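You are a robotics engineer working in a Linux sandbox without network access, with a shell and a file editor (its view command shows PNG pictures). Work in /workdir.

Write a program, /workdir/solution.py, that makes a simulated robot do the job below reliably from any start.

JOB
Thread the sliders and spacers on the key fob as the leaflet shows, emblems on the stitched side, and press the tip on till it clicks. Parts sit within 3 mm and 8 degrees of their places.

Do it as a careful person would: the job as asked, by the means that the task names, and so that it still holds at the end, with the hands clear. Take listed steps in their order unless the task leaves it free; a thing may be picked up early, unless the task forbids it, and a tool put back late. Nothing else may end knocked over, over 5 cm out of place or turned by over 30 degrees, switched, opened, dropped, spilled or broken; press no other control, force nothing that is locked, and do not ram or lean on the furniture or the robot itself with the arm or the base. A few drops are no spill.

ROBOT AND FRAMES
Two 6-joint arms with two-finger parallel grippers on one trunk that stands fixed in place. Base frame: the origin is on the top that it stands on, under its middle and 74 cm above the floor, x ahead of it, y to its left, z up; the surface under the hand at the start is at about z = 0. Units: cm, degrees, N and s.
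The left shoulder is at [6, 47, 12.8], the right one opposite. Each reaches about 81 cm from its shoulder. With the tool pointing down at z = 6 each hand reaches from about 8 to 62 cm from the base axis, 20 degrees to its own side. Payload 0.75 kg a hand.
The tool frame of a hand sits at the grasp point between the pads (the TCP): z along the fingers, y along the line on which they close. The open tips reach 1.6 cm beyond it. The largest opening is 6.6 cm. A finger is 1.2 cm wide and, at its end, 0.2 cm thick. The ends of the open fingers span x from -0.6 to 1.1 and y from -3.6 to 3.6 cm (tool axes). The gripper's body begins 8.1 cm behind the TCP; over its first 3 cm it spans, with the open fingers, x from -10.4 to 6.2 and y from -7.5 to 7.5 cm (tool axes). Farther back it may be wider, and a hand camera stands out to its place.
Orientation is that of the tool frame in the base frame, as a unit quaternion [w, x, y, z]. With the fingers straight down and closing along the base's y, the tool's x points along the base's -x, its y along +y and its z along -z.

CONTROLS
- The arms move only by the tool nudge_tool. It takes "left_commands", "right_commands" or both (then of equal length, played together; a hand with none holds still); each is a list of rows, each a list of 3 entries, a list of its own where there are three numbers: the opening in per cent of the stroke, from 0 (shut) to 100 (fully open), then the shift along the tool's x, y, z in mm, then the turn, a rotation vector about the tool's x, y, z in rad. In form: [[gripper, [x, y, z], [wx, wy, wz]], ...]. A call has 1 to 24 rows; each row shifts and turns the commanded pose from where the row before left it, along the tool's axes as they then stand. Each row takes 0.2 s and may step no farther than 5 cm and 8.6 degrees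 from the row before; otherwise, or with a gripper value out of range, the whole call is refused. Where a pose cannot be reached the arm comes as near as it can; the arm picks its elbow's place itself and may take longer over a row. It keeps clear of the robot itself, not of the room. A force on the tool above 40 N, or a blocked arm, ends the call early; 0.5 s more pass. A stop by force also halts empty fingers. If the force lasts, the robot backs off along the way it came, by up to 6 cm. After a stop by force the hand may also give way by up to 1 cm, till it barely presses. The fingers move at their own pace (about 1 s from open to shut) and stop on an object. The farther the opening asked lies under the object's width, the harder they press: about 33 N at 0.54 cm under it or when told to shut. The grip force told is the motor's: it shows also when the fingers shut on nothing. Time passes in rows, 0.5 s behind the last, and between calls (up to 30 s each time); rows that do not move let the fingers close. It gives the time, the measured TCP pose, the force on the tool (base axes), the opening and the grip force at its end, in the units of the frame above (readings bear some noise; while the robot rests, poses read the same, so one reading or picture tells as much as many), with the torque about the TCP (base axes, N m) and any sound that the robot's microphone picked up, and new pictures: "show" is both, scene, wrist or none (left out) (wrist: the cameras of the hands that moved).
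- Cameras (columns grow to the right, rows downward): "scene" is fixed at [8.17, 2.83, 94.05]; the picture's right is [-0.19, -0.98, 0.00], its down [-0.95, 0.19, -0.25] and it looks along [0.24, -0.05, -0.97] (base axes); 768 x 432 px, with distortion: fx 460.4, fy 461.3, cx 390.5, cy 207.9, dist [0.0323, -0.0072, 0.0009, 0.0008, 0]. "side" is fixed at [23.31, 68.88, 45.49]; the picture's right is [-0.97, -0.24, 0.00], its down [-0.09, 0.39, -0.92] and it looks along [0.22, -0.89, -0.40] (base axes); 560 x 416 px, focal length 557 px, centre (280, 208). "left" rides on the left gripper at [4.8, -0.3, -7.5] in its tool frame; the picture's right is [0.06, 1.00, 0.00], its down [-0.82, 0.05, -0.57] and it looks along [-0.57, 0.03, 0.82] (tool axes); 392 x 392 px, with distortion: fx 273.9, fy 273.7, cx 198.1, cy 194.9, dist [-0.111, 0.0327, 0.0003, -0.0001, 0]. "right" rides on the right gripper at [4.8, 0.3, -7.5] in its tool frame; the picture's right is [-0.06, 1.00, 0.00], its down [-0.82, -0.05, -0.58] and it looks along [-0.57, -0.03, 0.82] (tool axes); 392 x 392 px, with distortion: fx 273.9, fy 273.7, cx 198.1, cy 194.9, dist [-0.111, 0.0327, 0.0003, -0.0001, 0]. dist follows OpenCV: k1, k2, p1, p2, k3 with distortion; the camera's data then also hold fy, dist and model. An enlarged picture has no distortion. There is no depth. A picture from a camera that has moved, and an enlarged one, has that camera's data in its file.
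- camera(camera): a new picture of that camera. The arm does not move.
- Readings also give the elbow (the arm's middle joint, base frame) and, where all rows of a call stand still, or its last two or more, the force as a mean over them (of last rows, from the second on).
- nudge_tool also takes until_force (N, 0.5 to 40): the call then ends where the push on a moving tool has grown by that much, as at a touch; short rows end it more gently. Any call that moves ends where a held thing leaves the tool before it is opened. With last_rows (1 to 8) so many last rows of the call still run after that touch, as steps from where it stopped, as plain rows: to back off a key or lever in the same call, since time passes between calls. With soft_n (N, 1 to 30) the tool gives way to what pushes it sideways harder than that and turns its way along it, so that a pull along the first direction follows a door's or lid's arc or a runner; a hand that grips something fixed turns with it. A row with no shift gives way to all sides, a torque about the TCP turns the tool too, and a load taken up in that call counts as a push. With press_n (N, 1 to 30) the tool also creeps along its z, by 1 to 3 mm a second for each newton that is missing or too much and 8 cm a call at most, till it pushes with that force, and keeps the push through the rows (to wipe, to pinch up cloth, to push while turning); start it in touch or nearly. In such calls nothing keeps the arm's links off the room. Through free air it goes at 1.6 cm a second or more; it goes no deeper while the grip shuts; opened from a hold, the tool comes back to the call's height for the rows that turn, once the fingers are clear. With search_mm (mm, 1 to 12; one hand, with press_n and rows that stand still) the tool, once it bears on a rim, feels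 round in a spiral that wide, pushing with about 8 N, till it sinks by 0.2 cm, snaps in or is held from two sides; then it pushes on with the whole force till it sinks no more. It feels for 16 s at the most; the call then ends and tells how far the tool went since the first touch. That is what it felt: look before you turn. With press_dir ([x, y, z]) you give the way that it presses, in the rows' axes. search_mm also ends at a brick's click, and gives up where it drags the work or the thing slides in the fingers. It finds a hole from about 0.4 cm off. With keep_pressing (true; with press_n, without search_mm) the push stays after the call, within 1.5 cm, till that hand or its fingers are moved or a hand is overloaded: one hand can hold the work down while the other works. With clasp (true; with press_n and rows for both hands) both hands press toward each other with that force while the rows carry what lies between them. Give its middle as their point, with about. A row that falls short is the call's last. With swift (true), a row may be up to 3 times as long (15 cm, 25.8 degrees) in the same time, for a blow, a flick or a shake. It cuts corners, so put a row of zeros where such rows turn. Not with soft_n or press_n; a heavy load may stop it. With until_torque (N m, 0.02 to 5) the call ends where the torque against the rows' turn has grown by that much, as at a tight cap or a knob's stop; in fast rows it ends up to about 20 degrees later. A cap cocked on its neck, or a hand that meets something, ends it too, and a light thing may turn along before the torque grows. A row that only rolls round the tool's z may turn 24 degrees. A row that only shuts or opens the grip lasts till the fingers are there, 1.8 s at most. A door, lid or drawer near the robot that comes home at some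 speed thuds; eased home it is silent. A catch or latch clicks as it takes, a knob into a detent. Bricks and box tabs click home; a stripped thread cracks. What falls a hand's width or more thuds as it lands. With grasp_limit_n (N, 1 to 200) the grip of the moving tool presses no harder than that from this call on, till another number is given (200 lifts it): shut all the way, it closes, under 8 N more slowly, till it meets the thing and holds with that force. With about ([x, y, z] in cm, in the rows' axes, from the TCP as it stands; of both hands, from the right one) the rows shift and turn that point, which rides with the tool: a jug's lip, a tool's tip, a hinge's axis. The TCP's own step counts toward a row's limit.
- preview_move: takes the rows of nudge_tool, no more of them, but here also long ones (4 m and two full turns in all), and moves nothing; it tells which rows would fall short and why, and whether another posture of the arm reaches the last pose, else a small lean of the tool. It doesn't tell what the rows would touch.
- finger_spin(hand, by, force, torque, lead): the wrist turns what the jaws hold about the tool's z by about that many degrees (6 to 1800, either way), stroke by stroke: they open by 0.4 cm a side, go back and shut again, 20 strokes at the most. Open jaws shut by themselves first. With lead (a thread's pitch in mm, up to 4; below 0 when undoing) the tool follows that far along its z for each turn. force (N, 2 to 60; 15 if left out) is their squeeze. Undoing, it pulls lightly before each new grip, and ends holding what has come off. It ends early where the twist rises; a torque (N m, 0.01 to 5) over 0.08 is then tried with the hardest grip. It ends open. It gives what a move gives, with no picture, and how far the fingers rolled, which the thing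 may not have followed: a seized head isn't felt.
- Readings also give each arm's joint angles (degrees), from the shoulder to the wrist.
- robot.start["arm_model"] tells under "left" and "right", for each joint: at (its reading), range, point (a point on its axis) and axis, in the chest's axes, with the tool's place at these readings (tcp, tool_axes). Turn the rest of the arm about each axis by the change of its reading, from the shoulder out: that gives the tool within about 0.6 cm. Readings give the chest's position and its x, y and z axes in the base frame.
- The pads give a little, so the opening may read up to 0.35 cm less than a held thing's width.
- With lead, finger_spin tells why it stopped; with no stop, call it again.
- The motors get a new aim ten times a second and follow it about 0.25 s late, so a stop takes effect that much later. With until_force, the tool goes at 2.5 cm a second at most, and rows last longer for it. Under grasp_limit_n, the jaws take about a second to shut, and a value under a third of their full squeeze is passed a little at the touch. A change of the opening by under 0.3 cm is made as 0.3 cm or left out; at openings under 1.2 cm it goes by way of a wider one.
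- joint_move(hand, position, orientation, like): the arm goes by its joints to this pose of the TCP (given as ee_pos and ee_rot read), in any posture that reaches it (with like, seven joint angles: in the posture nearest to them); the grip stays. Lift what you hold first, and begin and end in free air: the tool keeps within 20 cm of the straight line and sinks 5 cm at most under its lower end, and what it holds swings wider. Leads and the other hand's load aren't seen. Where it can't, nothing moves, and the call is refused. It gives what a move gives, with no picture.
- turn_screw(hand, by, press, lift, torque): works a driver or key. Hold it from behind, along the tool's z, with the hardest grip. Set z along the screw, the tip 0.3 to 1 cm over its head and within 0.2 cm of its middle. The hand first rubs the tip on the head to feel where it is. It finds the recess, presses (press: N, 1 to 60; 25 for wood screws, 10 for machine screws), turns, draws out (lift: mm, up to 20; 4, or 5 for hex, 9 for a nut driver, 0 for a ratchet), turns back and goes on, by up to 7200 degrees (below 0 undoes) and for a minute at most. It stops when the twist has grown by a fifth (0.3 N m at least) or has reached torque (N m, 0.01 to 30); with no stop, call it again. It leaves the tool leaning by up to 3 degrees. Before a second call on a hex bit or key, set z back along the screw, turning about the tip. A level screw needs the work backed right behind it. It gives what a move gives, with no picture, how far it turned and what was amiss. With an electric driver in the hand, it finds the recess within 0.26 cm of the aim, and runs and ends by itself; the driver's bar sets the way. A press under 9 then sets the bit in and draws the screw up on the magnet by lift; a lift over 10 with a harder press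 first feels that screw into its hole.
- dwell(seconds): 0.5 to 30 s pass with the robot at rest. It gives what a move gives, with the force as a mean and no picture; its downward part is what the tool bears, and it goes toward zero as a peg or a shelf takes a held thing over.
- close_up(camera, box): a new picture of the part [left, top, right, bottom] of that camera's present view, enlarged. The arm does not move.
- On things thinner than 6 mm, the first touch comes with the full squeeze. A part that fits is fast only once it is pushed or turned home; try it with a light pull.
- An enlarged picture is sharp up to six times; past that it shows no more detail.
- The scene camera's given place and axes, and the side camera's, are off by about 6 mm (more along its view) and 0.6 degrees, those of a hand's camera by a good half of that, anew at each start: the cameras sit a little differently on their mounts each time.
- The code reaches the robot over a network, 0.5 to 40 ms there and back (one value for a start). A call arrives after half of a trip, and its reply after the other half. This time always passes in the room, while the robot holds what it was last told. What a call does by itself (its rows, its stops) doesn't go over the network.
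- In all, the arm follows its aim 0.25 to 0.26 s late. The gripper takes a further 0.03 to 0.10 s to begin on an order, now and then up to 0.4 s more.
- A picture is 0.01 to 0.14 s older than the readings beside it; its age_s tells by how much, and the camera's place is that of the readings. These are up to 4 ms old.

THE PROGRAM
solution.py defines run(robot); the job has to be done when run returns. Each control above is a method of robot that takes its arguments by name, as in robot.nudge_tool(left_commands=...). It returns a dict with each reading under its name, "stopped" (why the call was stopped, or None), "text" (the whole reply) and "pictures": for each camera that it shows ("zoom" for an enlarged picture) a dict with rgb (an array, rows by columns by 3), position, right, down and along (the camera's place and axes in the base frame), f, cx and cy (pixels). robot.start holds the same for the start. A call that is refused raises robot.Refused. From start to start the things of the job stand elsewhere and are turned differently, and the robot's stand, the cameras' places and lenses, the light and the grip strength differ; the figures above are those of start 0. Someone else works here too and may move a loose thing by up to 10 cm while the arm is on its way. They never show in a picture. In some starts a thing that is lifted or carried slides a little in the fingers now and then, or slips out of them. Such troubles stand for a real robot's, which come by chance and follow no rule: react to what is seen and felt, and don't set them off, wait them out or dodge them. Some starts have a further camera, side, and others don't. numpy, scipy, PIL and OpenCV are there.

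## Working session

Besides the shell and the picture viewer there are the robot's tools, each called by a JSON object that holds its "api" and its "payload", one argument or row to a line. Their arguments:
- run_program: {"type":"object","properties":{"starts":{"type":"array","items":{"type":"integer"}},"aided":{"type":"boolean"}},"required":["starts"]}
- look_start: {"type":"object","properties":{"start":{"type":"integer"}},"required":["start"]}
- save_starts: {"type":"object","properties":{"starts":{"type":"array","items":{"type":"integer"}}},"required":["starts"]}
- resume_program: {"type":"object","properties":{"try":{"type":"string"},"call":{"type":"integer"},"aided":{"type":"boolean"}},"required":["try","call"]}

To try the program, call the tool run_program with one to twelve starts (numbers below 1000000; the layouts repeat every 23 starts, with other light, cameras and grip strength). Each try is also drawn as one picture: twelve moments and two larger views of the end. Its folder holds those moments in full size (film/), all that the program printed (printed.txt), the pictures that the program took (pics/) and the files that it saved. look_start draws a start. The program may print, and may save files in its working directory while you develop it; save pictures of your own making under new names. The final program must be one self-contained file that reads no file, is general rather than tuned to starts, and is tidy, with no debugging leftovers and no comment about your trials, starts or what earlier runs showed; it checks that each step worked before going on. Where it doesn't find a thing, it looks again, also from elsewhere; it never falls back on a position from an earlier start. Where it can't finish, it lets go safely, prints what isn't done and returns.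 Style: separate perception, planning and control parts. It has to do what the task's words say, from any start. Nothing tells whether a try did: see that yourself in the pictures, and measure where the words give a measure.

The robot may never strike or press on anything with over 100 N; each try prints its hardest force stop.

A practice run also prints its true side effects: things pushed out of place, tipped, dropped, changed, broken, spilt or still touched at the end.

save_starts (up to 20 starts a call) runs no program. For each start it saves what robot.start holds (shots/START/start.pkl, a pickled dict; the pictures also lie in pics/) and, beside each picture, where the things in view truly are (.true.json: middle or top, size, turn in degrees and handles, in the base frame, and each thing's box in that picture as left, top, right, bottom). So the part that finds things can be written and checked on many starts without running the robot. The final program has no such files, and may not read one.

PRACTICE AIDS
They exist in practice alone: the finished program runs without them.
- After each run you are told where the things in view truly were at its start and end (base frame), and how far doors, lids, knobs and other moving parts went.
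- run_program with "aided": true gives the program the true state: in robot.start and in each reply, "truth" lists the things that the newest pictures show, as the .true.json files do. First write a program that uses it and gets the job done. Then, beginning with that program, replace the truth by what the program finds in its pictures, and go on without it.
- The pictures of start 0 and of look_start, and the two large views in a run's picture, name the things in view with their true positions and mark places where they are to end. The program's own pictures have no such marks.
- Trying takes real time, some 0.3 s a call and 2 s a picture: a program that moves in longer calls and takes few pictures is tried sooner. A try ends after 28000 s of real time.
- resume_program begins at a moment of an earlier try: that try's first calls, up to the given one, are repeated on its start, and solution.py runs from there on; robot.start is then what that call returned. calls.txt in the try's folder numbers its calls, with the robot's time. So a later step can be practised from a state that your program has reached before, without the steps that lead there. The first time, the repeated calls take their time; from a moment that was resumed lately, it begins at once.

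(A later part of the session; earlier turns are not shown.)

```bash
cd /workdir && ls && ls src dev && wc -l src/* && cat build.sh
```

```text
boxfit.py
build.sh
dev
kin.py
pics
runs
shots
solution.py
src
start0
tools.py
v
dev:
arm1.py
arm2.py
arm3.py
arm4.py
arm5.py
arm6.py
base.py
cal1.py
cal2.py
cal3.py
cal4.py
e2.py
e3.py
e4.py
e5.py
e6.py
e7.py
f1.py
f2.py
f3.py
f4.py
fit0.py
g1.py
g2.py
h1.py
leaf.py
lib.py
lint.py
m1.py
m2.py
m3.py
m4.py
r1.py
r2.py
show.py
src_014
t1.py
t2.py
t2b.py
t3.py
t4.py
t5.py
tail.py

src:
00_head.py
10_edges.py
11_things.py
12_hand.py
20_view.py
21_survey.py
22_parts.py
23_tracking.py
30_kinematics.py
40_planning.py
50_control.py
55_threading.py
60_job.py
   145 src/00_head.py
    68 src/10_edges.py
   216 src/11_things.py
    44 src/12_hand.py
   234 src/20_view.py
    63 src/21_survey.py
   297 src/22_parts.py
   121 src/23_tracking.py
   116 src/30_kinematics.py
   367 src/40_planning.py
   258 src/50_control.py
   148 src/55_threading.py
   243 src/60_job.py
  2320 total
#!/bin/sh
cd /workdir
if [ "$1" = final ]; then cat src/[0-9]*.py > solution.py; else cat src/[0-9]*.py dev/tail.py | sed "s/^QUICK = 0/QUICK = ${1:-0}/" > solution.py; fi
python3 -c "import ast;ast.parse(open('/workdir/solution.py').read())"
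```

```bash
cd /workdir && cat src/00_head.py src/10_edges.py src/11_things.py
```

```text
"""Threads the sliders and spacers on the key fob and presses the tip on.

The left hand holds the fob up by its head while the right hand threads one part after the
other. Parts that lie out of reach or the wrong way up are first laid out on the board. All
poses come from edge models fitted to the pictures, and the same fits calibrate the arms.

Parts of this file: geometry, things, perception, kinematics, planning, control, the job.
Units are cm and radians. A pose is a 4 x 4 matrix.
"""

import itertools
from dataclasses import dataclass, field
from functools import cached_property

import cv2
import numpy as np
from numpy.lib.stride_tricks import sliding_window_view
from scipy.optimize import least_squares, linear_sum_assignment
from scipy.spatial import ConvexHull
from scipy.spatial.transform import Rotation

DEG = np.pi / 180
X, Y, Z = np.eye(3)
LEFT, RIGHT = "left", "right"


class Trouble(Exception):
    """A step did not work."""


class Stopped(Trouble):
    """A move ended early. The second argument is what the robot said."""


# ======================================================================== geometry

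def unit(v):
    return v / np.maximum(np.linalg.norm(v, axis=-1, keepdims=True), 1e-12)


def rotation(vector):
    return cv2.Rodrigues(np.asarray(vector, float))[0]


def rotation_vector(matrix):
    return Rotation.from_matrix(matrix).as_rotvec()


def frame(turn=None, place=(0, 0, 0)):
    pose = np.eye(4)
    if turn is not None:
        pose[:3, :3] = turn
    pose[:3, 3] = place
    return pose


def shift(x=0.0, y=0.0, z=0.0):
    return frame(place=(x, y, z))


def spin(axis, angle):
    return frame(rotation(axis * angle))


def inverse(pose):
    return frame(pose[:3, :3].T, -pose[:3, :3].T @ pose[:3, 3])


def transform(pose, points):
    return np.asarray(points) @ pose[:3, :3].T + pose[:3, 3]


def nudged(pose, twist):
    """The pose shifted by twist[:3] and turned about its origin by twist[3:], in the outer axes."""
    return frame(rotation(twist[3:]) @ pose[:3, :3], pose[:3, 3] + twist[:3])


def twist_between(start, end):
    return np.r_[end[:3, 3] - start[:3, 3], rotation_vector(end[:3, :3] @ start[:3, :3].T)]


def lever(pivot, point):
    """The matrix that takes a twist about a pivot to the same motion as a twist about a point."""
    matrix = np.eye(6)
    matrix[:3, 3:] = np.cross(np.eye(3), point - pivot).T
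    return matrix


def covariance(doubt, pivot=0 * X, point=0 * X):
    """The covariance, at a point, of a twist about a pivot that has these standard deviations."""
    bearing = lever(pivot, point) * doubt
    return bearing @ bearing.T


def gap(one, other):
    """Distance and angle between two poses."""
    twist = twist_between(one, other)
    return np.linalg.norm(twist[:3]), np.linalg.norm(twist[3:])


def heading(direction):
    return np.arctan2(direction[1], direction[0])


def swing(start, end):
    """The smallest rotation that takes one direction to another."""
    axis = np.cross(start, end)
    return rotation(unit(axis) * np.arctan2(np.linalg.norm(axis), start @ end))


def box_corners(half, centre=(0, 0, 0)):
    return np.array(list(itertools.product((-1, 1), repeat=3))) * half + centre


@dataclass
class Solid:
    """A convex body, given by its corners and the planes of its faces."""
    corners: np.ndarray
    normals: np.ndarray
    offsets: np.ndarray

    @classmethod
    def around(cls, corners):
        planes = np.unique(ConvexHull(corners).equations.round(5), axis=0)
        return cls(np.asarray(corners, float), planes[:, :3], planes[:, 3])

    def at(self, pose):
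        normals = self.normals @ pose[:3, :3].T
        return Solid(transform(pose, self.corners), normals, self.offsets - normals @ pose[:3, 3])

    def grown(self, margin):
        return Solid(self.corners, self.normals, self.offsets - margin)

    def distance(self, points):
        """A lower bound of the distance of points from the body, negative inside it."""
        return (points @ self.normals.T + self.offsets).max(axis=-1)

    def hides(self, points, eye):
        """Whether the lines of sight from the eye to the points pass through the body."""
        start = self.normals @ eye + self.offsets
        approach = (eye - points) @ self.normals.T
        crossing = start / np.where(np.abs(approach) < 1e-9, 1e-9, approach)
        enter = np.where(approach > -1e-9, crossing, 0).max(axis=1)
        leave = np.where(approach > -1e-9, 1, crossing).min(axis=1)
        return np.maximum(enter, 0) < np.minimum(leave, 1)


# ======================================================================== things

@dataclass
class Edges:
    """Points along the edges of a model, with the two faces that meet at each."""
    points: np.ndarray
    tangents: np.ndarray
    faces: np.ndarray
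    bevels: np.ndarray
    weights: np.ndarray
    step: float
    inside: list = ()

    @classmethod
    def along(cls, lines, step, inside=()):
        """Samples lines of the form (start, end, one face, other face, bevel, weight)."""
        rows = []
        for start, end, one, other, bevel, weight in lines:
            length = np.linalg.norm(end - start)
            count = max(1, round(length / step))
            weight = weight * length / (count * step)
            for share in (np.arange(count) + 0.5) / count:
                point = start + share * (end - start)
                rows.append((point, (end - start) / length, (one, other), bevel, weight))
        return cls(*(np.array(column, float) for column in zip(*rows)), step, inside)


def section(x, width, height):
    return np.array([(x, y * width / 2, z * height / 2)
                     for y, z in ((-1, -1), (1, -1), (1, 1), (-1, 1))])


def corners_of(sections):
    return np.vstack([section(*cut) for cut in sections])


def drawn(corners, face, weight=1.0, bevel=0.0):
    """The lines of a figure that lies in a face."""
    corners = np.asarray(corners, float) - bevel * face
    return [(start, end, face, face, bevel, weight)
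            for start, end in zip(corners, np.roll(corners, -1, axis=0))]


def lofted(sections, bevel=0.0, ends=(True, True)):
    """The lines of a body with these sections along x, as (x, width, height)."""
    inward = np.zeros(len(sections))
    inward[[0, -1]] = bevel * ends[0], -bevel * ends[1]
    rings = [section(x + move, width - 2 * bevel, height - 2 * bevel)
             for (x, width, height), move in zip(sections, inward)]
    sides = [unit(np.cross(np.roll(ring, -1, axis=0) - ring, following - ring))
             for ring, following in zip(rings, rings[1:])]
    faces = [[-X] * 4, *sides, [X] * 4]
    lines = []
    for i, ring in enumerate(rings):
        last = i == len(rings) - 1
        for k in range(4):
            if (i > 0 or ends[0]) and (not last or ends[1]):
                lines.append((ring[k], ring[(k + 1) % 4], faces[i][k], faces[i + 1][k], bevel, 1.0))
            if not last:
                lines.append((ring[k], rings[i + 1][k], sides[i][k], sides[i][k - 1], bevel, 1.0))
    return lines


def star(points, outer, inner):
    angles = np.arange(2 * points) * np.pi / points
    return np.c_[np.cos(angles), np.sin(angles)] * np.tile((outer, inner), points)[:, None]


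def rectangle(length, width):
    return section(0, length, width)[:, 1:]


def moved(lines, pose):
    turn = pose[:3, :3]
    return [(transform(pose, start), transform(pose, end), turn @ one, turn @ other, bevel, weight)
            for start, end, one, other, bevel, weight in lines]


def raised(figure, height):
    return np.c_[figure, np.full(len(figure), height)]


@dataclass(eq=False)
class Shape:
    """A model: its lines, the corners of its body, how closely its edges are sampled, and the
    solids within it that hide some of them."""
    lines: list
    corners: np.ndarray = None
    step: float = 0.06
    inside: list = ()

    @cached_property
    def fine(self):
        return Edges.along(self.lines, self.step, self.inside)

    @cached_property
    def coarse(self):
        return Edges.along(self.lines, 3.5 * self.step, self.inside)

    @cached_property
    def solid(self):
        return Solid.around(self.corners)


WIDTH, HEIGHT = 2.3, 1.1
STRAP_LENGTH, HEAD_LENGTH, HEAD_WIDTH, FOB_LENGTH = 11.5, 2.6, 2.2, 17.8
BOARD_SIZE = np.array([28.0, 60.0, 1.4])
BOARD_TOP = BOARD_SIZE[2]


def mouth(x):
    return drawn(section(x, 1.86, 0.55), np.sign(x) * X, 0.9, 0.05)


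def tube(length):
    """Parts have their hole along x, their width along y and their emblem toward z."""
    body = lofted([(-length / 2, WIDTH, HEIGHT), (length / 2, WIDTH, HEIGHT)], 0.06)
    return Shape(body + mouth(-length / 2) + mouth(length / 2),
                 box_corners((length / 2, WIDTH / 2, HEIGHT / 2)))


def tip_shape():
    """The tip has its mouth toward x."""
    cap = [(-1.045, 1.5, 0.86), (-0.545, WIDTH, HEIGHT), (0.03, WIDTH, HEIGHT)]
    sleeve = [(0.03, WIDTH, HEIGHT), (1.045, WIDTH, HEIGHT)]
    return Shape(lofted(cap) + lofted(sleeve, 0.07, (False, True)) + mouth(1.045),
                 corners_of([*cap[:2], sleeve[1]]))


def leaflet_shape():
    """The leaflet stands on its origin and leans back toward x."""
    page = [(0, -21, 0), (0, 21, 0), (13.5, 21, 26.5), (13.5, -21, 26.5)]
    lines = drawn(page, unit(np.array([-26.5, 0, 13.5])))
    return Shape(lines[:2] + lines[3:], np.array(page + [(19.3, -21, 0), (19.3, 21, 0)]), 0.4)


SLIDER, SPACER, TIP = tube(1.4), tube(0.8), tip_shape()

# The fob has its origin at the end of the strap, x toward the head and the stitches toward z.
STRAP_SECTIONS = [(0, 1.5, 0.26), (0.41, 1.8, 0.5), (STRAP_LENGTH, 1.8, 0.5)]
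HEAD_SECTIONS = [(x, HEAD_WIDTH, HEIGHT) for x in (STRAP_LENGTH, STRAP_LENGTH + HEAD_LENGTH)]
STITCH_LINES = [(np.array([0.95, y, 0.27]), np.array([11.25, y, 0.27]), Z, Z, 0.0, 0.5)
                for y in (-0.64, -0.56, 0.56, 0.64)]
RING_LINES = [line for radius in (1.33, 1.57)
              for line in drawn(raised(star(12, radius, radius) + (16.08, 0), 0), Z, 0.3)]
NOSE = Shape(lofted([*STRAP_SECTIONS[:2], (0.6, 1.8, 0.5)], 0, (True, False)))
STRAP = Shape(lofted(STRAP_SECTIONS, 0, (True, False)), corners_of(STRAP_SECTIONS))
HEAD = Shape(lofted(HEAD_SECTIONS, 0.06), corners_of(HEAD_SECTIONS))
FOB = Shape(STRAP.lines + STITCH_LINES + HEAD.lines + RING_LINES,
            corners_of([(0, WIDTH, HEIGHT), HEAD_SECTIONS[1], (FOB_LENGTH, 3.3, HEIGHT)]),
            inside=[STRAP.solid.grown(-0.04), HEAD.solid.grown(-0.1)])
BOARD = Shape(lofted([(side * BOARD_SIZE[0] / 2, *BOARD_SIZE[1:]) for side in (-1, 1)]),
              box_corners(BOARD_SIZE / 2), 0.4)
LEAFLET = leaflet_shape()


@dataclass(eq=False)
class Kind:
    """A kind of part. Its hue is in degrees, and None for white and silver."""
    name: str
    shape: Shape
    hue: float = None
    figure: np.ndarray = None

    @cached_property
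    def emblem(self):
        return Shape(drawn(raised(self.figure, HEIGHT / 2 + 0.05), Z), step=0.04)

    @cached_property
    def model(self):
        if self.figure is None:
            return self.shape
        return Shape(self.shape.lines + self.emblem.lines, self.shape.corners)

    @property
    def length(self):
        return np.ptp(self.shape.corners[:, 0])

    def alike(self, pose, wanted):
        """Of the poses in which the body looks as it does in this one, the nearest to another."""
        axes = (0 * X, X) if self.shape is TIP else (0 * X, X, Y, Z)
        return min((pose @ spin(axis, np.pi) for axis in axes), key=lambda p: gap(p, wanted)[1])


BLUE = Kind("blue slider", SLIDER, 220, star(6, 0.59, 0.31))
WHITE = Kind("white slider", SLIDER, None, rectangle(0.42, 1.6))
RED = Kind("red slider", SLIDER, 355, star(4, 0.625, 0.21))
YELLOW = Kind("yellow slider", SLIDER, 48, star(10, 0.41, 0.41))
GREEN = Kind("green slider", SLIDER, 145, star(2, 0.46, 0.825))
BRASS = Kind("brass spacer", SPACER, 44)
SILVER = Kind("silver tip", TIP)
LEAFLET_ORDER = [BLUE, BRASS, WHITE, BRASS, RED, BRASS, YELLOW, BRASS, GREEN, SILVER]


@dataclass(eq=False)
class Part:
    """A part, the evidence that its emblem is toward z, and by how many cm its place is in doubt."""
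    kind: Kind
    pose: np.ndarray
    evidence: float = 0.0
    doubt: float = 0.1

    @property
    def place(self):
        return self.pose[:3, 3]

    @property
    def solid(self):
        return self.kind.shape.solid.at(self.pose)

    def weigh(self, evidence):
        self.evidence += evidence
        if self.evidence < 0:
            self.pose, self.evidence = self.pose @ spin(X, np.pi), -self.evidence


def stack_shape(parts):
    """Parts on the strap as one shape, in the fob's frame."""
    corners = np.vstack([part.solid.corners for part in parts])
    lines = [line for part in parts for line in moved(part.kind.model.lines, part.pose)]
    return Shape(lines, corners, inside=[Solid.around(corners).grown(-0.1), *FOB.inside])


@dataclass(frozen=True)
class Load:
    """What is on the strap: a bare end, the newest part, a gap, and the others packed together."""
    kinds: tuple = ()
    bare: float = STRAP_LENGTH
    gap: float = 0.0

    @cached_property
    def parts(self):
        ends = self.bare + np.cumsum([kind.length for kind in self.kinds[::-1]])[::-1]
        ends[:-1] += self.gap
        return [Part(kind, shift(end - kind.length / 2)) for kind, end in zip(self.kinds, ends)]

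    @cached_property
    def fob(self):
        """The shape of the fob with this load."""
        if not self.kinds:
            return FOB
        stack = stack_shape(self.parts)
        return Shape(FOB.lines + stack.lines, FOB.corners, inside=stack.inside)

    def pushed(self, depth):
        """The load once something has come this far onto the strap."""
        way = max(depth - self.bare, 0)
        return Load(self.kinds, self.bare + way, max(self.gap - way, 0)) if way else self


@dataclass
class Bench:
    """What is known of the things on the table. The fob's pose is that in which it rests."""
    board: np.ndarray = None
    leaflet: np.ndarray = None
    fob: np.ndarray = None
    loose: list = field(default_factory=list)
    load: Load = Load()

    @property
    def board_solid(self):
        return BOARD.solid.at(self.board)

    def beyond_board(self, points):
        """How far points lie outside of the board, seen from above; negative over it."""
        local = transform(inverse(self.board), points)
        return (np.abs(local[..., :2]) - BOARD_SIZE[:2] / 2).max(axis=-1)

    def nearest_rim(self, point):
        """A pose on the board's nearest top edge, with x pointing off the board and z up."""
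        local = transform(inverse(self.board), point)
        axis = np.argmax(np.abs(local[:2]) - BOARD_SIZE[:2] / 2)
        outward = np.eye(3)[axis] * np.sign(local[axis])
        local[axis], local[2] = outward[axis] * BOARD_SIZE[axis] / 2, BOARD_TOP / 2
        return self.board @ frame(rotation(Z * heading(outward)), local)

    def shape(self):
        """The fob and the loose parts as one shape, in the fob's frame."""
        fob = self.load.fob
        lines = [line for part in self.loose
                 for line in moved(part.kind.shape.lines, inverse(self.fob) @ part.pose)]
        return Shape(fob.lines + lines, step=0.1, inside=fob.inside)
```

```bash
cd /workdir && cat src/50_control.py
```

```text
# ======================================================================== control

ROUGH, FINE = np.eye(3) / 0.4, np.eye(3) / 0.13


class Drive:
    """Plays rows on one arm or both, and passes the readings on to both."""

    def __init__(self, robot):
        self.robot = robot
        self.arms = {name: Arm(self, name) for name in (LEFT, RIGHT)}

    def send(self, aims, **options):
        """Plays the aims, which are given by arm, and gives what the robot said."""
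        rows = {name: [row for aim in aims[name] for row in self.arms[name].rows(aim)]
                for name in aims}
        count = max(map(len, rows.values()))
        for name in rows:
            rows[name] += self.arms[name].rows(self.arms[name].aim) * (count - len(rows[name]))
        said = ""
        for first in range(0, count, 24):
            commands = {f"{name}_commands": rows[name][first:first + 24] for name in rows}
            reply = self.robot.nudge_tool(**commands, **options)
            said += reply["text"]
            for arm in self.arms.values():
                arm.note(reply)
            if reply["stopped"]:
                for name in rows:
                    self.arms[name].forget_aim()
                raise Stopped(f"a move was stopped: {reply['stopped']}", said)
        return said


class Arm:
    """Brings the readings of one arm to given poses, in spite of sag and friction.

    Friction keeps a joint from following a share of what it is asked, up to its trail. Its sag
    changes slowly, and is learnt from where it comes to rest. Its stiffness is in N cm/rad.
    """
    STICK = np.array([0.75, 0.97, 0.85, 0.77, 0.75, 0.55])
    TRAIL = np.array([0.16, 0.68, 0.45, 0.19, 0.24, 0.21]) * DEG
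    STIFFNESS = np.array([4300, 26500, 22700, 7800, 3700, 1040])

    def __init__(self, drive, name):
        self.drive, self.name = drive, name
        self.linkage = Linkage(drive.robot.start, name)
        self.note(drive.robot.start)
        self.aim, self.sag, self.grip = self.reading, np.zeros(6), 100.0

    def note(self, reply):
        turn = Rotation.from_quat(np.roll(reply[f"{self.name}_ee_rot"], -1)).as_matrix()
        self.reading = frame(turn, reply[f"{self.name}_ee_pos"])
        self.opening = reply[f"{self.name}_opening"]
        self.force = np.array(reply[f"{self.name}_force"])

    def forget_aim(self):
        self.aim = self.linkage.pose(self.joints - self.sag)

    @property
    def joints(self):
        return self.linkage.joints(self.reading)

    @property
    def pad_slopes(self):
        """How the pad moves with each joint."""
        to_pad = lever(self.reading[:3, 3], transform(self.reading, PAD))
        return (to_pad @ self.linkage.jacobian(self.joints))[:3]

    def rest(self, joints, aim):
        """Where joints come to rest that are drawn toward these aims."""
        goal = aim + self.sag
        return goal - np.clip(self.STICK * (goal - joints), -self.TRAIL, self.TRAIL)

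    def rows(self, aim):
        """The rows that lead on to an aim, which is then taken as commanded."""
        start, twist = self.aim, twist_between(self.aim, aim)
        count = int(max(np.divide(gap(start, aim), (4.8, 8.2 * DEG)))) + 1
        rows = []
        for share in np.arange(1, count + 1) / count:
            following = nudged(start, share * twist)
            step = inverse(self.aim) @ following
            rows.append([self.grip, (10 * step[:3, 3]).tolist(), rotation_vector(step[:3, :3]).tolist()])
            self.aim = following
        return rows

    def send(self, aims, **options):
        return self.drive.send({self.name: aims}, **options)

    def play(self, aims):
        """Plays the aims in free air, and learns the sag from the outcome."""
        start = expected = self.joints
        for aim in self.linkage.joints(np.array(aims)):
            expected = self.rest(expected, aim)
        self.send(aims)
        self.sag += np.clip(np.abs(expected - start) / DEG, 0.2, 0.8) * (self.joints - expected)

    def follow(self, readings):
        """Goes through these readings, with each joint aimed ahead by its trail."""
        path = self.linkage.joints(np.array(readings))
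        steps = np.diff(path, axis=0, prepend=[self.joints])
        leads = np.clip(steps * self.STICK / (1 - self.STICK), -self.TRAIL, self.TRAIL)
        self.play([self.linkage.pose(joints) for joints in path + leads - self.sag])

    def miss(self, target):
        return transform(target, PAD) - transform(self.reading, PAD)

    def trim(self, target, weights):
        """Shifts the aim so as to bring the pad to its target. Turns are too coarse for that."""
        joints, aim = self.joints, self.linkage.joints(self.aim)
        to_joints = np.linalg.inv(self.linkage.jacobian(joints))[:, :3]
        to_pad, way = self.pad_slopes, self.miss(target)

        def misses(step):
            moved = to_pad @ (self.rest(joints, aim + to_joints @ step) - joints)
            return np.r_[weights @ (moved - way), 0.03 * np.linalg.norm(weights, 2) * step]

        self.play([shift(*least_squares(misses, way, diff_step=0.05).x) @ self.aim])

    def advance(self, way):
        """Shifts the aim slowly. While the joints keep their sense, the pad goes just as far."""
        shares = np.linspace(0, 1, int(np.linalg.norm(way) / 0.25) + 2)[1:]
        return self.send([shift(*share * way) @ self.aim for share in shares])

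    def pushing(self, aim, force):
        """What to aim for instead so that the pad, where it is, exerts this force."""
        return self.linkage.pose(self.linkage.joints(aim) + force @ self.pad_slopes / self.STIFFNESS)

        self.grip = float(np.clip(100 * opening / STROKE, 0, 100))
        return self.send([self.aim] * 2)


class Hand:
    """An arm with its camera, which moves and looks in the frame of the bench."""

    def __init__(self, robot, arm):
        self.robot, self.arm, self.name = robot, arm, arm.name
        self.calibration = Calibration(arm.linkage, arm.reading)
        self.lens = View.of(robot.start["pictures"][self.name])
        self.nominal_mount = self.mount = inverse(arm.reading) @ self.lens.pose
        self.grey = np.ones(3)
        self.part = self.held = self.grasp = None

    @property
    def pose(self):
        return self.calibration.true_pose(self.arm.reading)

    @property
    def fingers(self):
        return finger_solids(self.pose, self.arm.opening)

    def look(self, points):
        """An enlarged view of these points."""
        whole = View(self.lens.rgb, self.pose @ self.mount, self.lens.focal, self.lens.centre)
        pixels = np.clip(whole.project(points), 0, whole.size)
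        half = int(np.clip(np.ptp(pixels, axis=0).max() / 2, whole.size[0] / 12, whole.size[0] / 2))
        centre = np.clip((pixels.min(axis=0) + pixels.max(axis=0)) / 2, half, whole.size - half)
        box = [int(side) for side in (*centre - half, *centre + half)]
        view = View.of(self.robot.close_up(camera=self.name, box=box)["pictures"]["zoom"])
        self.arm.reading = view.pose @ inverse(self.nominal_mount)
        self.calibration.move_on(self.arm.reading)
        return self.placed(view)

    def placed(self, view):
        return View(view.rgb, self.pose @ self.mount, view.focal, view.centre)

    def in_tool(self, view):
        return View(view.rgb, self.mount, view.focal, view.centre)

    def learn_mount(self):
        """Finds how the camera sits on the hand from where it sees the fingers."""
        self.arm.set_grip(4.1)
        view = self.look(transform(self.pose, box_corners((1.5, 3.4, 0), PAD - Z)))
        found = find_fingers(self.in_tool(view), self.arm.opening)
        if found.share > 0.75:
            self.mount = inverse(found.pose) @ self.mount
        return found.share > 0.75

    def look_at_part(self, view):
        """Finds how the part sits between the fingers, where it may have slipped."""
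        if self.holds(self.grasp.width):
            fingers = finger_solids(np.eye(4), self.arm.opening)
            for slip in (0.1, 1.0):
                held = self.held.loosened(slip * np.array([0.3, 0.1, 0.3, 0.03, 0.15, 0.03]), PAD)
                found = track(self.in_tool(view), self.part.kind.model, held, fingers)
                if found.share > 0.75 and held.surprise(found) < 16:
                    break
            if found.share > 0.5:
                self.held = held.updated(found)
                return
        raise Trouble(f"the {self.part.kind.name} is not in the hand as it should be")

    def follow(self, poses):
        self.arm.follow([self.calibration.reading_for(pose) for pose in poses])

    def move(self, pose, step=0.8):
        """Goes straight to a pose."""
        start = self.pose
        count = int(max(np.divide(gap(start, pose), (step, 4 * DEG)))) + 1
        twist = twist_between(start, pose)
        self.follow([nudged(start, twist * (i + 1) / count) for i in range(count)])

    def settle(self, pose, weights=FINE, tries=3):
        """Shifts the hand till its pad is where this pose has it. Weights are inverse tolerances."""
        target = self.calibration.reading_for(pose)
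        for _ in range(tries):
            if np.linalg.norm(weights @ self.arm.miss(target)) > 1:
                self.arm.trim(target, weights)

    def go(self, pose, weights=FINE):
        self.move(pose)
        self.settle(pose, weights)

    def close(self, width):
        """Shuts the fingers, and tells whether they hold something this wide."""
        self.arm.set_grip(0)
        return self.holds(width)

    def holds(self, width):
        return width - 0.45 < self.arm.opening < width + 0.2

    def release(self, opening):
        self.arm.set_grip(opening)
        self.part = None
        self.move(shift(z=HOVER) @ self.pose)


class Overhead:
    """The scene camera, whose pose is set right by the board that it first sees."""

    def __init__(self, robot):
        self.robot = robot
        self.lens = View.of(robot.start["pictures"]["scene"])
        self.pose = None

    def look(self, box):
        view = View.of(self.robot.close_up(camera="scene", box=box)["pictures"]["zoom"])
        return view if self.pose is None else View(view.rgb, self.pose, view.focal, view.centre)

    def survey(self, bench):
        """Finds the board and the leaflet, and gives a sharp view of all about the board."""
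        overview = self.look([0, 0, *self.lens.size.tolist()])
        board = find_large(overview, BOARD, shift(35, 0, BOARD_TOP / 2), 36, 22)
        if board.share < 0.3:
            raise Trouble("the board is not in sight")
        lens = View(self.lens.rgb, overview.pose, self.lens.focal, self.lens.centre)
        boxes = tile_boxes(lens, work_area(board.pose), 5)
        view = stitched(overview, [self.look(box) for box in boxes])
        if self.pose is None:
            view, bench.board = levelled(view, refit_board(view, board.pose).pose)
            self.pose = overview.pose = view.pose
        else:
            bench.board = fit(view, BOARD.fine, seated(BOARD, board.pose), FLAT_DOUBT, 0.8).pose
        guess = shift(bench.board[0, 3] + 20, bench.board[1, 3])
        bench.leaflet = find_large(overview, LEAFLET, guess, 30, 20).pose
        return view
```

```bash
cd /workdir && cat src/55_threading.py src/60_job.py
```

```text
class Threader:
    """Threads what the right hand holds on the fob that the left hand holds up.

    The depth of a part tells how far the strap has entered it, and is negative before that.
    """
    RUN_UP, BARE_END = 3.0, 1.1
    ASIDE = [(0, 0), (0, 0), (0, 0.12), (0, -0.12), (0.12, 0), (-0.12, 0)]

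    def __init__(self, left, right, bench):
        self.left, self.right, self.bench = left, right, bench
        self.holder = left.pose
        self.belief = Belief(bench.fob, covariance(np.repeat([0.1, 0.03], 3),
                                                   transform(left.pose, PAD), bench.fob[:3, 3]))

    @property
    def fob(self):
        """The belief in the fob's pose, which follows the left hand."""
        pose = self.left.pose @ inverse(self.holder) @ self.belief.pose
        return Belief(pose, self.belief.spread)

    def believe(self, fob):
        self.holder, self.belief = self.left.pose, fob

    @property
    def mouth(self):
        """The pose of the held part's mouth in the tool frame."""
        return self.right.held.pose @ shift(self.right.part.kind.length / 2)

    @property
    def offset(self):
        """The depth of the held part, and how far its mouth is to the side of the strap and above."""
        return (inverse(self.fob.pose) @ self.right.pose @ self.mouth)[:3, 3]

    def tool(self, depth):
        return self.fob.pose @ shift(depth) @ inverse(self.mouth)

    def advance(self, depth, aside=(0, 0)):
        return self.right.arm.advance(self.fob.pose[:3, :3] @ ((depth, *aside) - self.offset))

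    def find_fob(self, view, covers, doubt):
        """Finds the fob, which may seem to be off by so many cm, or by more if it has slipped."""
        if not self.left.holds(HEAD_WIDTH):
            raise Trouble("the fob is no longer held")
        covers = [*covers, *self.right.fingers, *self.left.fingers]
        for doubt in (doubt, 0.6):
            fob = self.fob.loosened(doubt * np.repeat([1, 0.06], 3), self.fob.place)
            found = track(view, self.bench.load.fob, fob, covers)
            if found.share > 0.7 and fob.surprise(found) < 20:
                break
        if found.share < 0.55:
            raise Trouble("the fob is not where it was")
        self.believe(fob.updated(found))
        return covers

    def look(self, doubt=0.06):
        """Looks at the held part and the fob together."""
        right = self.right
        view = right.look(np.vstack([transform(self.fob.pose, box_corners((8, 2, 0.8), 7.5 * X)),
                                     transform(right.pose, box_corners(1.4, PAD))]))
        right.look_at_part(view)
        self.find_fob(view, [right.part.kind.shape.solid.at(right.pose @ right.held.pose)], doubt)

    def line_up(self, aside):
        """Brings the mouth up to the strap's end, and tells whether it faces that."""
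        self.right.move(self.tool(-self.RUN_UP + 0.6))
        for depths in ((-1.9, -1.45), (-0.85, -0.3)):
            for depth in depths:
                self.advance(depth, aside)
            self.look()
        return np.abs(self.offset[1:] - aside).max() < 0.15

    def enter(self, aside):
        """Moves the part over the strap's end, and tells whether that went in."""
        self.advance(0.15, aside)
        self.advance(0.75, np.array(aside) / 2)
        self.look(0.1)
        depth, *across = self.offset
        return depth > 0.45 and np.abs(across).max() < 0.22

    def back_off(self):
        """Draws the hand back along the strap, clear of its end."""
        self.right.move(shift(*-(self.RUN_UP + self.offset[0]) * self.fob.pose[:3, 0])
                        @ self.right.pose, 0.5)

    def put_on(self):
        self.look(0.35)
        for aside in self.ASIDE:
            if self.line_up(aside) and self.enter(aside):
                return
            self.back_off()
            self.look(0.15)
        raise Trouble(f"the {self.right.part.kind.name} does not go on the strap")

    def slide_on(self):
        depth = self.right.part.kind.length + self.BARE_END
        for _ in range(3):
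            if self.offset[0] < depth - 0.2:
                self.advance(depth, self.offset[1:])

    def press_on(self):
        """Presses the tip and the fob together, harder and harder, till it clicks."""
        arms = self.left.arm, self.right.arm
        self.advance(1.3, self.offset[1:])
        aims, along = [arm.aim for arm in arms], self.fob.pose[:3, 0]

        def press(*forces):
            return self.left.arm.drive.send({
                arm.name: [arm.pushing(aim, sense * force * along) for force in forces]
                for arm, aim, sense in zip(arms, aims, (-1, 1))})

        for force in np.arange(2, 31, 2):
            clicked = "click" in press(force - 1, force)
            if clicked or max(np.linalg.norm(arm.force) for arm in arms) > 35:
                break
        press(*np.arange(force - 2, -1, -2))
        if not clicked:
            raise Trouble("the tip does not click")

    def check(self, load):
        """Looks at the fob from above, to see that it bears this load."""
        bench, before = self.bench, self.bench.load
        view = self.right.look(transform(self.fob.pose, box_corners((10, 2, 0.8), 8 * X)))
        bench.load = load
        try:
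            covers = self.find_fob(view, [], 0.2)
            bench.load, pose = measure_load(view, load, self.fob.pose, covers, 1.0)
            self.believe(Belief(pose, self.fob.spread))
            self.find_fob(view, [], 0.1)
            if part_share(view, bench.load.parts[-1], self.fob.pose, covers) < 0.65:
                raise Trouble(f"the {load.kinds[-1].name} is not on the strap")
        except Trouble:
            bench.load = before
            raise

    def thread(self):
        right, kind = self.right, self.right.part.kind
        try:
            self.put_on()
            self.press_on() if kind is SILVER else self.slide_on()
        except Trouble:
            self.back_off()
            raise
        depth = self.offset[0]
        right.release(WIDTH + 1.0)
        self.check(Load((*self.bench.load.kinds, kind), depth - kind.length,
                        0.25 * (kind is BRASS)))


# ======================================================================== the job

SURE = 0.25
SETBACKS = 5


class Job:
    def __init__(self, robot):
        self.hands = {name: Hand(robot, arm) for name, arm in Drive(robot).arms.items()}
        self.overhead = Overhead(robot)
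        self.bench = Bench()
        self.planner = Planner({name: hand.arm.linkage for name, hand in self.hands.items()}, self.bench)
        self.calibrated = set()
        self.threader = None

    @property
    def remaining(self):
        return LEAFLET_ORDER[len(self.bench.load.kinds):]

    def other(self, hand):
        return self.hands[LEFT if hand.name == RIGHT else RIGHT]

    # ---- getting about

    def travel(self, hand, pose, opening=None):
        other = self.other(hand)
        tall = self.planner.tall(*arm_solids(other.arm.linkage, other.pose, other.arm.opening))
        path = self.planner.route(hand.name, hand.pose, pose, opening or hand.arm.opening, tall)
        if gap(hand.pose, path[0])[0] > 0.5:
            hand.move(path[0], 1.2)
        if opening:
            hand.arm.grip = 100 * opening / STROKE
        hand.follow(path[1:] or path)
        hand.go(pose, ROUGH)

    def park(self, hand):
        if gap(hand.pose, PARKED[hand.name])[0] > 5:
            self.travel(hand, PARKED[hand.name])

    def use(self, name):
        """Gives a hand, with the other one out of its way."""
        hand = self.hands[name]
        if not self.threader:
            self.park(self.other(hand))
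        return hand

    # ---- looking

    def survey(self):
        bench = self.bench
        view = self.overhead.survey(bench)
        fob = find_fob(view, bench)
        if fob.share < 0.45:
            raise Trouble("the fob is not in sight")
        bench.fob = fob.pose
        covers = [LEAFLET.solid.at(bench.leaflet), FOB.solid.at(bench.fob)]
        found = find_parts(view, bench, work_area(bench.board), self.remaining, covers,
                           FLAT_DOUBT, board_colour(view, bench))
        for part, known in itertools.product(found, bench.loose):
            if part.kind is known.kind and agrees(part.kind, part.pose, known.pose):
                part.weigh(np.sign(part.pose[:3, 2] @ known.pose[:3, 2]) * known.evidence)
        bench.loose = found

    def calibrate(self, name):
        """Finds how a hand lies off its readings from a look at the fob."""
        hand, bench = self.use(name), self.bench
        across = unit(np.cross(Z, bench.fob[:3, 0]))
        middle = transform(bench.fob, FOB_LENGTH / 2 * X)
        self.travel(hand, self.planner.vantage(name, middle, 13, [across, -across]), STROKE)
        view = hand.look(bench.board_solid.corners)
        found = find_bench(view, bench, hand.fingers)
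        if judge(view, FOB.fine, found.pose, hand.fingers).share < 0.7:
            raise Trouble(f"the {name} camera does not find the fob")
        hand.calibration.learn(found, bench.fob, np.diag(RESTING) ** 2 + np.diag([0.1, 0.1, 0, 0, 0, 0.01]) ** 2)
        hand.grey = board_colour(hand.placed(view), bench)
        self.calibrated.add(name)

    def look_at(self, hand, part):
        """Looks at a loose part from close by, and tells whether it lay as it was thought to."""
        bench, kind = self.bench, part.kind
        doubt = np.hypot(hand.calibration.doubt(part.place), [part.doubt] * 2 + [0] * 4)
        reach = float(np.clip(3 * doubt[:3].max(), 1.4, 2.0))
        view = hand.look(transform(frame(hand.pose[:3, :3], part.place), box_corners(reach + 1.2)))
        covers = hand.fingers + self.planner.obstacles(BOARD_TOP, [part])
        seen = sight(view, bench, part.place, reach, [kind], covers, 2 * doubt + [1, 1, 0, 0, 0, 0.3],
                     hand.grey, part.pose).get(kind)
        if seen is None or seen.merit < LEAST_MERIT:
            raise Trouble(f"the {kind.name} is not where it was")
        pose = kind.alike(seen.part.pose, part.pose)
        unmoved = agrees(kind, pose, part.pose) and gap(pose, part.pose)[0] < 3 * np.linalg.norm(doubt[:3])
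        hiding = with_board(covers, bench, kind.shape, pose)
        found = fit(view, kind.shape.fine, pose, np.repeat([0.6, 0.15], 3), 0.1, hiding)
        if not unmoved:
            part.pose, part.evidence, part.doubt = seated(kind.shape, found.pose), 0.0, 2.0
        part.weigh(emblem_evidence(view, kind, found.pose, hiding))
        found.pose = kind.alike(found.pose, part.pose)
        spread = np.hypot(LEANING if leans(part.pose) else RESTING, [part.doubt] * 2 + [0, 0, 0, part.doubt / 2])
        part.pose = seated(kind.shape, hand.calibration.learn(found, part.pose, np.diag(spread) ** 2))
        part.doubt = 0.12
        return unmoved

    def look_at_fob(self, hand):
        bench = self.bench
        view = hand.look(transform(bench.fob, box_corners((10, 2.5, 0.8), 9 * X)))
        head = transform(bench.fob, HEAD.corners.mean(axis=0))
        spread = covariance([0.1, 0.1, 0.03, 0.006, 0.006, 0.015], head, bench.fob[:3, 3])
        seeming = spread + covariance(1.5 * hand.calibration.doubt(head) + [0.2, 0.2, 0.2, 0, 0, 0],
                                      head, bench.fob[:3, 3])
        found = track(view, bench.load.fob, Belief(bench.fob, seeming), hand.fingers)
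        if found.share < 0.55:
            raise Trouble("the fob is not where it was")
        bench.fob = hand.calibration.learn(found, bench.fob, spread)

    # ---- handling

    def approach(self, grasp, part):
        """Looks at a part from above the grasp. Tells whether the grasp, moved with it, is still good."""
        hand = self.use(grasp.hand)
        self.travel(hand, shift(z=HOVER) @ grasp.pose, grasp.opening)
        before = part.pose
        unmoved = self.look_at(hand, part)
        grasp.pose = part.pose @ inverse(part.kind.alike(before, part.pose)) @ grasp.pose
        return unmoved and part.pose[:3, 2] @ before[:3, 2] > 0

    def take(self, grasp, part):
        hand = self.hands[grasp.hand]
        hand.go(shift(z=1.5) @ grasp.pose)
        hand.go(grasp.pose)
        held = inverse(hand.pose) @ part.pose
        if not hand.close(grasp.width):
            raise Trouble(f"the {part.kind.name} was not grasped")
        held[1, 3] = 0
        hand.part, hand.grasp = part, grasp
        hand.held = Belief(held, covariance([0.15, 0.05, 0.15, 0.03, 0.08, 0.03]))
        self.bench.loose.remove(part)
        hand.move(shift(z=HOVER) @ hand.pose)

    def lay_out(self, move):
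        part, grasp = move.part, move.grasp
        if not self.approach(grasp, part):
            return
        hand = self.hands[grasp.hand]
        self.take(grasp, part)
        hand.look_at_part(hand.look(transform(hand.pose, box_corners(1.8, PAD))))
        move = self.planner.placement(part, grasp, hand.held.pose, self.planner.holding_solids()) or move
        self.travel(hand, shift(z=1.5) @ move.release)
        hand.go(shift(z=0.4) @ move.release)
        hand.move(shift(z=-0.1) @ move.release, 0.25)
        part.pose, part.doubt = move.rest, 0.4
        self.bench.loose.append(part)
        hand.release(grasp.width + 1.0)
        self.look_at(hand, part)

    def hold_fob(self):
        bench, hand = self.bench, self.use(LEFT)
        grasp = self.planner.fob_grasp(bench.fob, self.planner.obstacles(BOARD_TOP, fob=False))
        if grasp is None:
            raise Trouble("the fob's head is out of reach")
        held = grasp.relative_to(bench.fob)
        self.travel(hand, shift(z=HOVER) @ grasp.pose, grasp.opening)
        for rise in (1.5, 0):
            self.look_at_fob(hand)
            hand.go(shift(z=rise) @ bench.fob @ inverse(held))
        if not hand.close(HEAD_WIDTH):
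            raise Trouble("the fob was not grasped")
        hand.grasp, grasp.pose = grasp, hand.pose
        self.threader = Threader(hand, self.hands[RIGHT], bench)
        hand.go(shift(z=LIFT) @ hand.pose, ROUGH)
        view = hand.look(transform(self.threader.fob.pose, box_corners((10, 2.5, 0.8), 9 * X)))
        self.threader.find_fob(view, [], 0.15)

    def free_fob(self):
        if self.threader:
            hand, self.threader = self.hands[LEFT], None
            hand.go(shift(z=0.3) @ hand.grasp.pose)
            hand.move(shift(z=-0.05) @ hand.grasp.pose, 0.25)
            hand.release(HEAD_WIDTH + 1.2)

    def thread(self):
        hand = self.hands[RIGHT]
        forward = inverse(frame(DOWN) @ spin(Y, -THREADING_LEANS[1]))
        hand.held.pose = hand.part.kind.alike(hand.held.pose, forward)
        self.travel(hand, self.threader.tool(-Threader.RUN_UP))
        self.threader.thread()

    # ---- the order of the work

    def step(self):
        bench, planner = self.bench, self.planner
        holding = planner.holding_solids()
        grasps = {part: planner.threading_grasp(part, holding) for part in bench.loose}
        for part in planner.in_the_lane(bench.fob) + [part for part in grasps if not grasps[part]]:
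            self.free_fob()
            move = planner.move(part)
            if move is None:
                raise Trouble(f"the {part.kind.name} cannot be grasped")
            if move.grasp.hand not in self.calibrated:
                self.calibrate(move.grasp.hand)
            return self.lay_out(move)
        for name in (RIGHT, LEFT):
            if name not in self.calibrated:
                self.calibrate(name)
        wanted = [part for part in bench.loose if part.kind is self.remaining[0]]
        if not wanted:
            raise Trouble(f"the {self.remaining[0].name} is not in sight")
        if not self.threader:
            self.hold_fob()
        part = min(wanted, key=lambda part: grasps[part].cost)
        if self.approach(grasps[part], part):
            self.take(grasps[part], part)
            self.thread()

    def clear_hands(self):
        """Puts back what a hand holds, lets go of the fob and takes both hands out of the way."""
        for hand in self.hands.values():
            if hand.part and hand.holds(hand.grasp.width):
                self.travel(hand, shift(z=1.5) @ hand.grasp.pose)
                hand.go(shift(z=0.1) @ hand.grasp.pose)
                hand.release(hand.grasp.opening)
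            hand.part = None
        self.park(self.hands[RIGHT])
        self.free_fob()
        self.park(self.hands[LEFT])

    def run(self):
        for hand in self.hands.values():
            hand.learn_mount()
        for _ in range(SETBACKS):
            try:
                self.clear_hands()
                self.survey()
                while self.remaining:
                    self.step()
                break
            except Trouble as trouble:
                print(f"Looking again, as {trouble.args[0]}.")
        self.clear_hands()


def run(robot):
    Job(robot).run()
```

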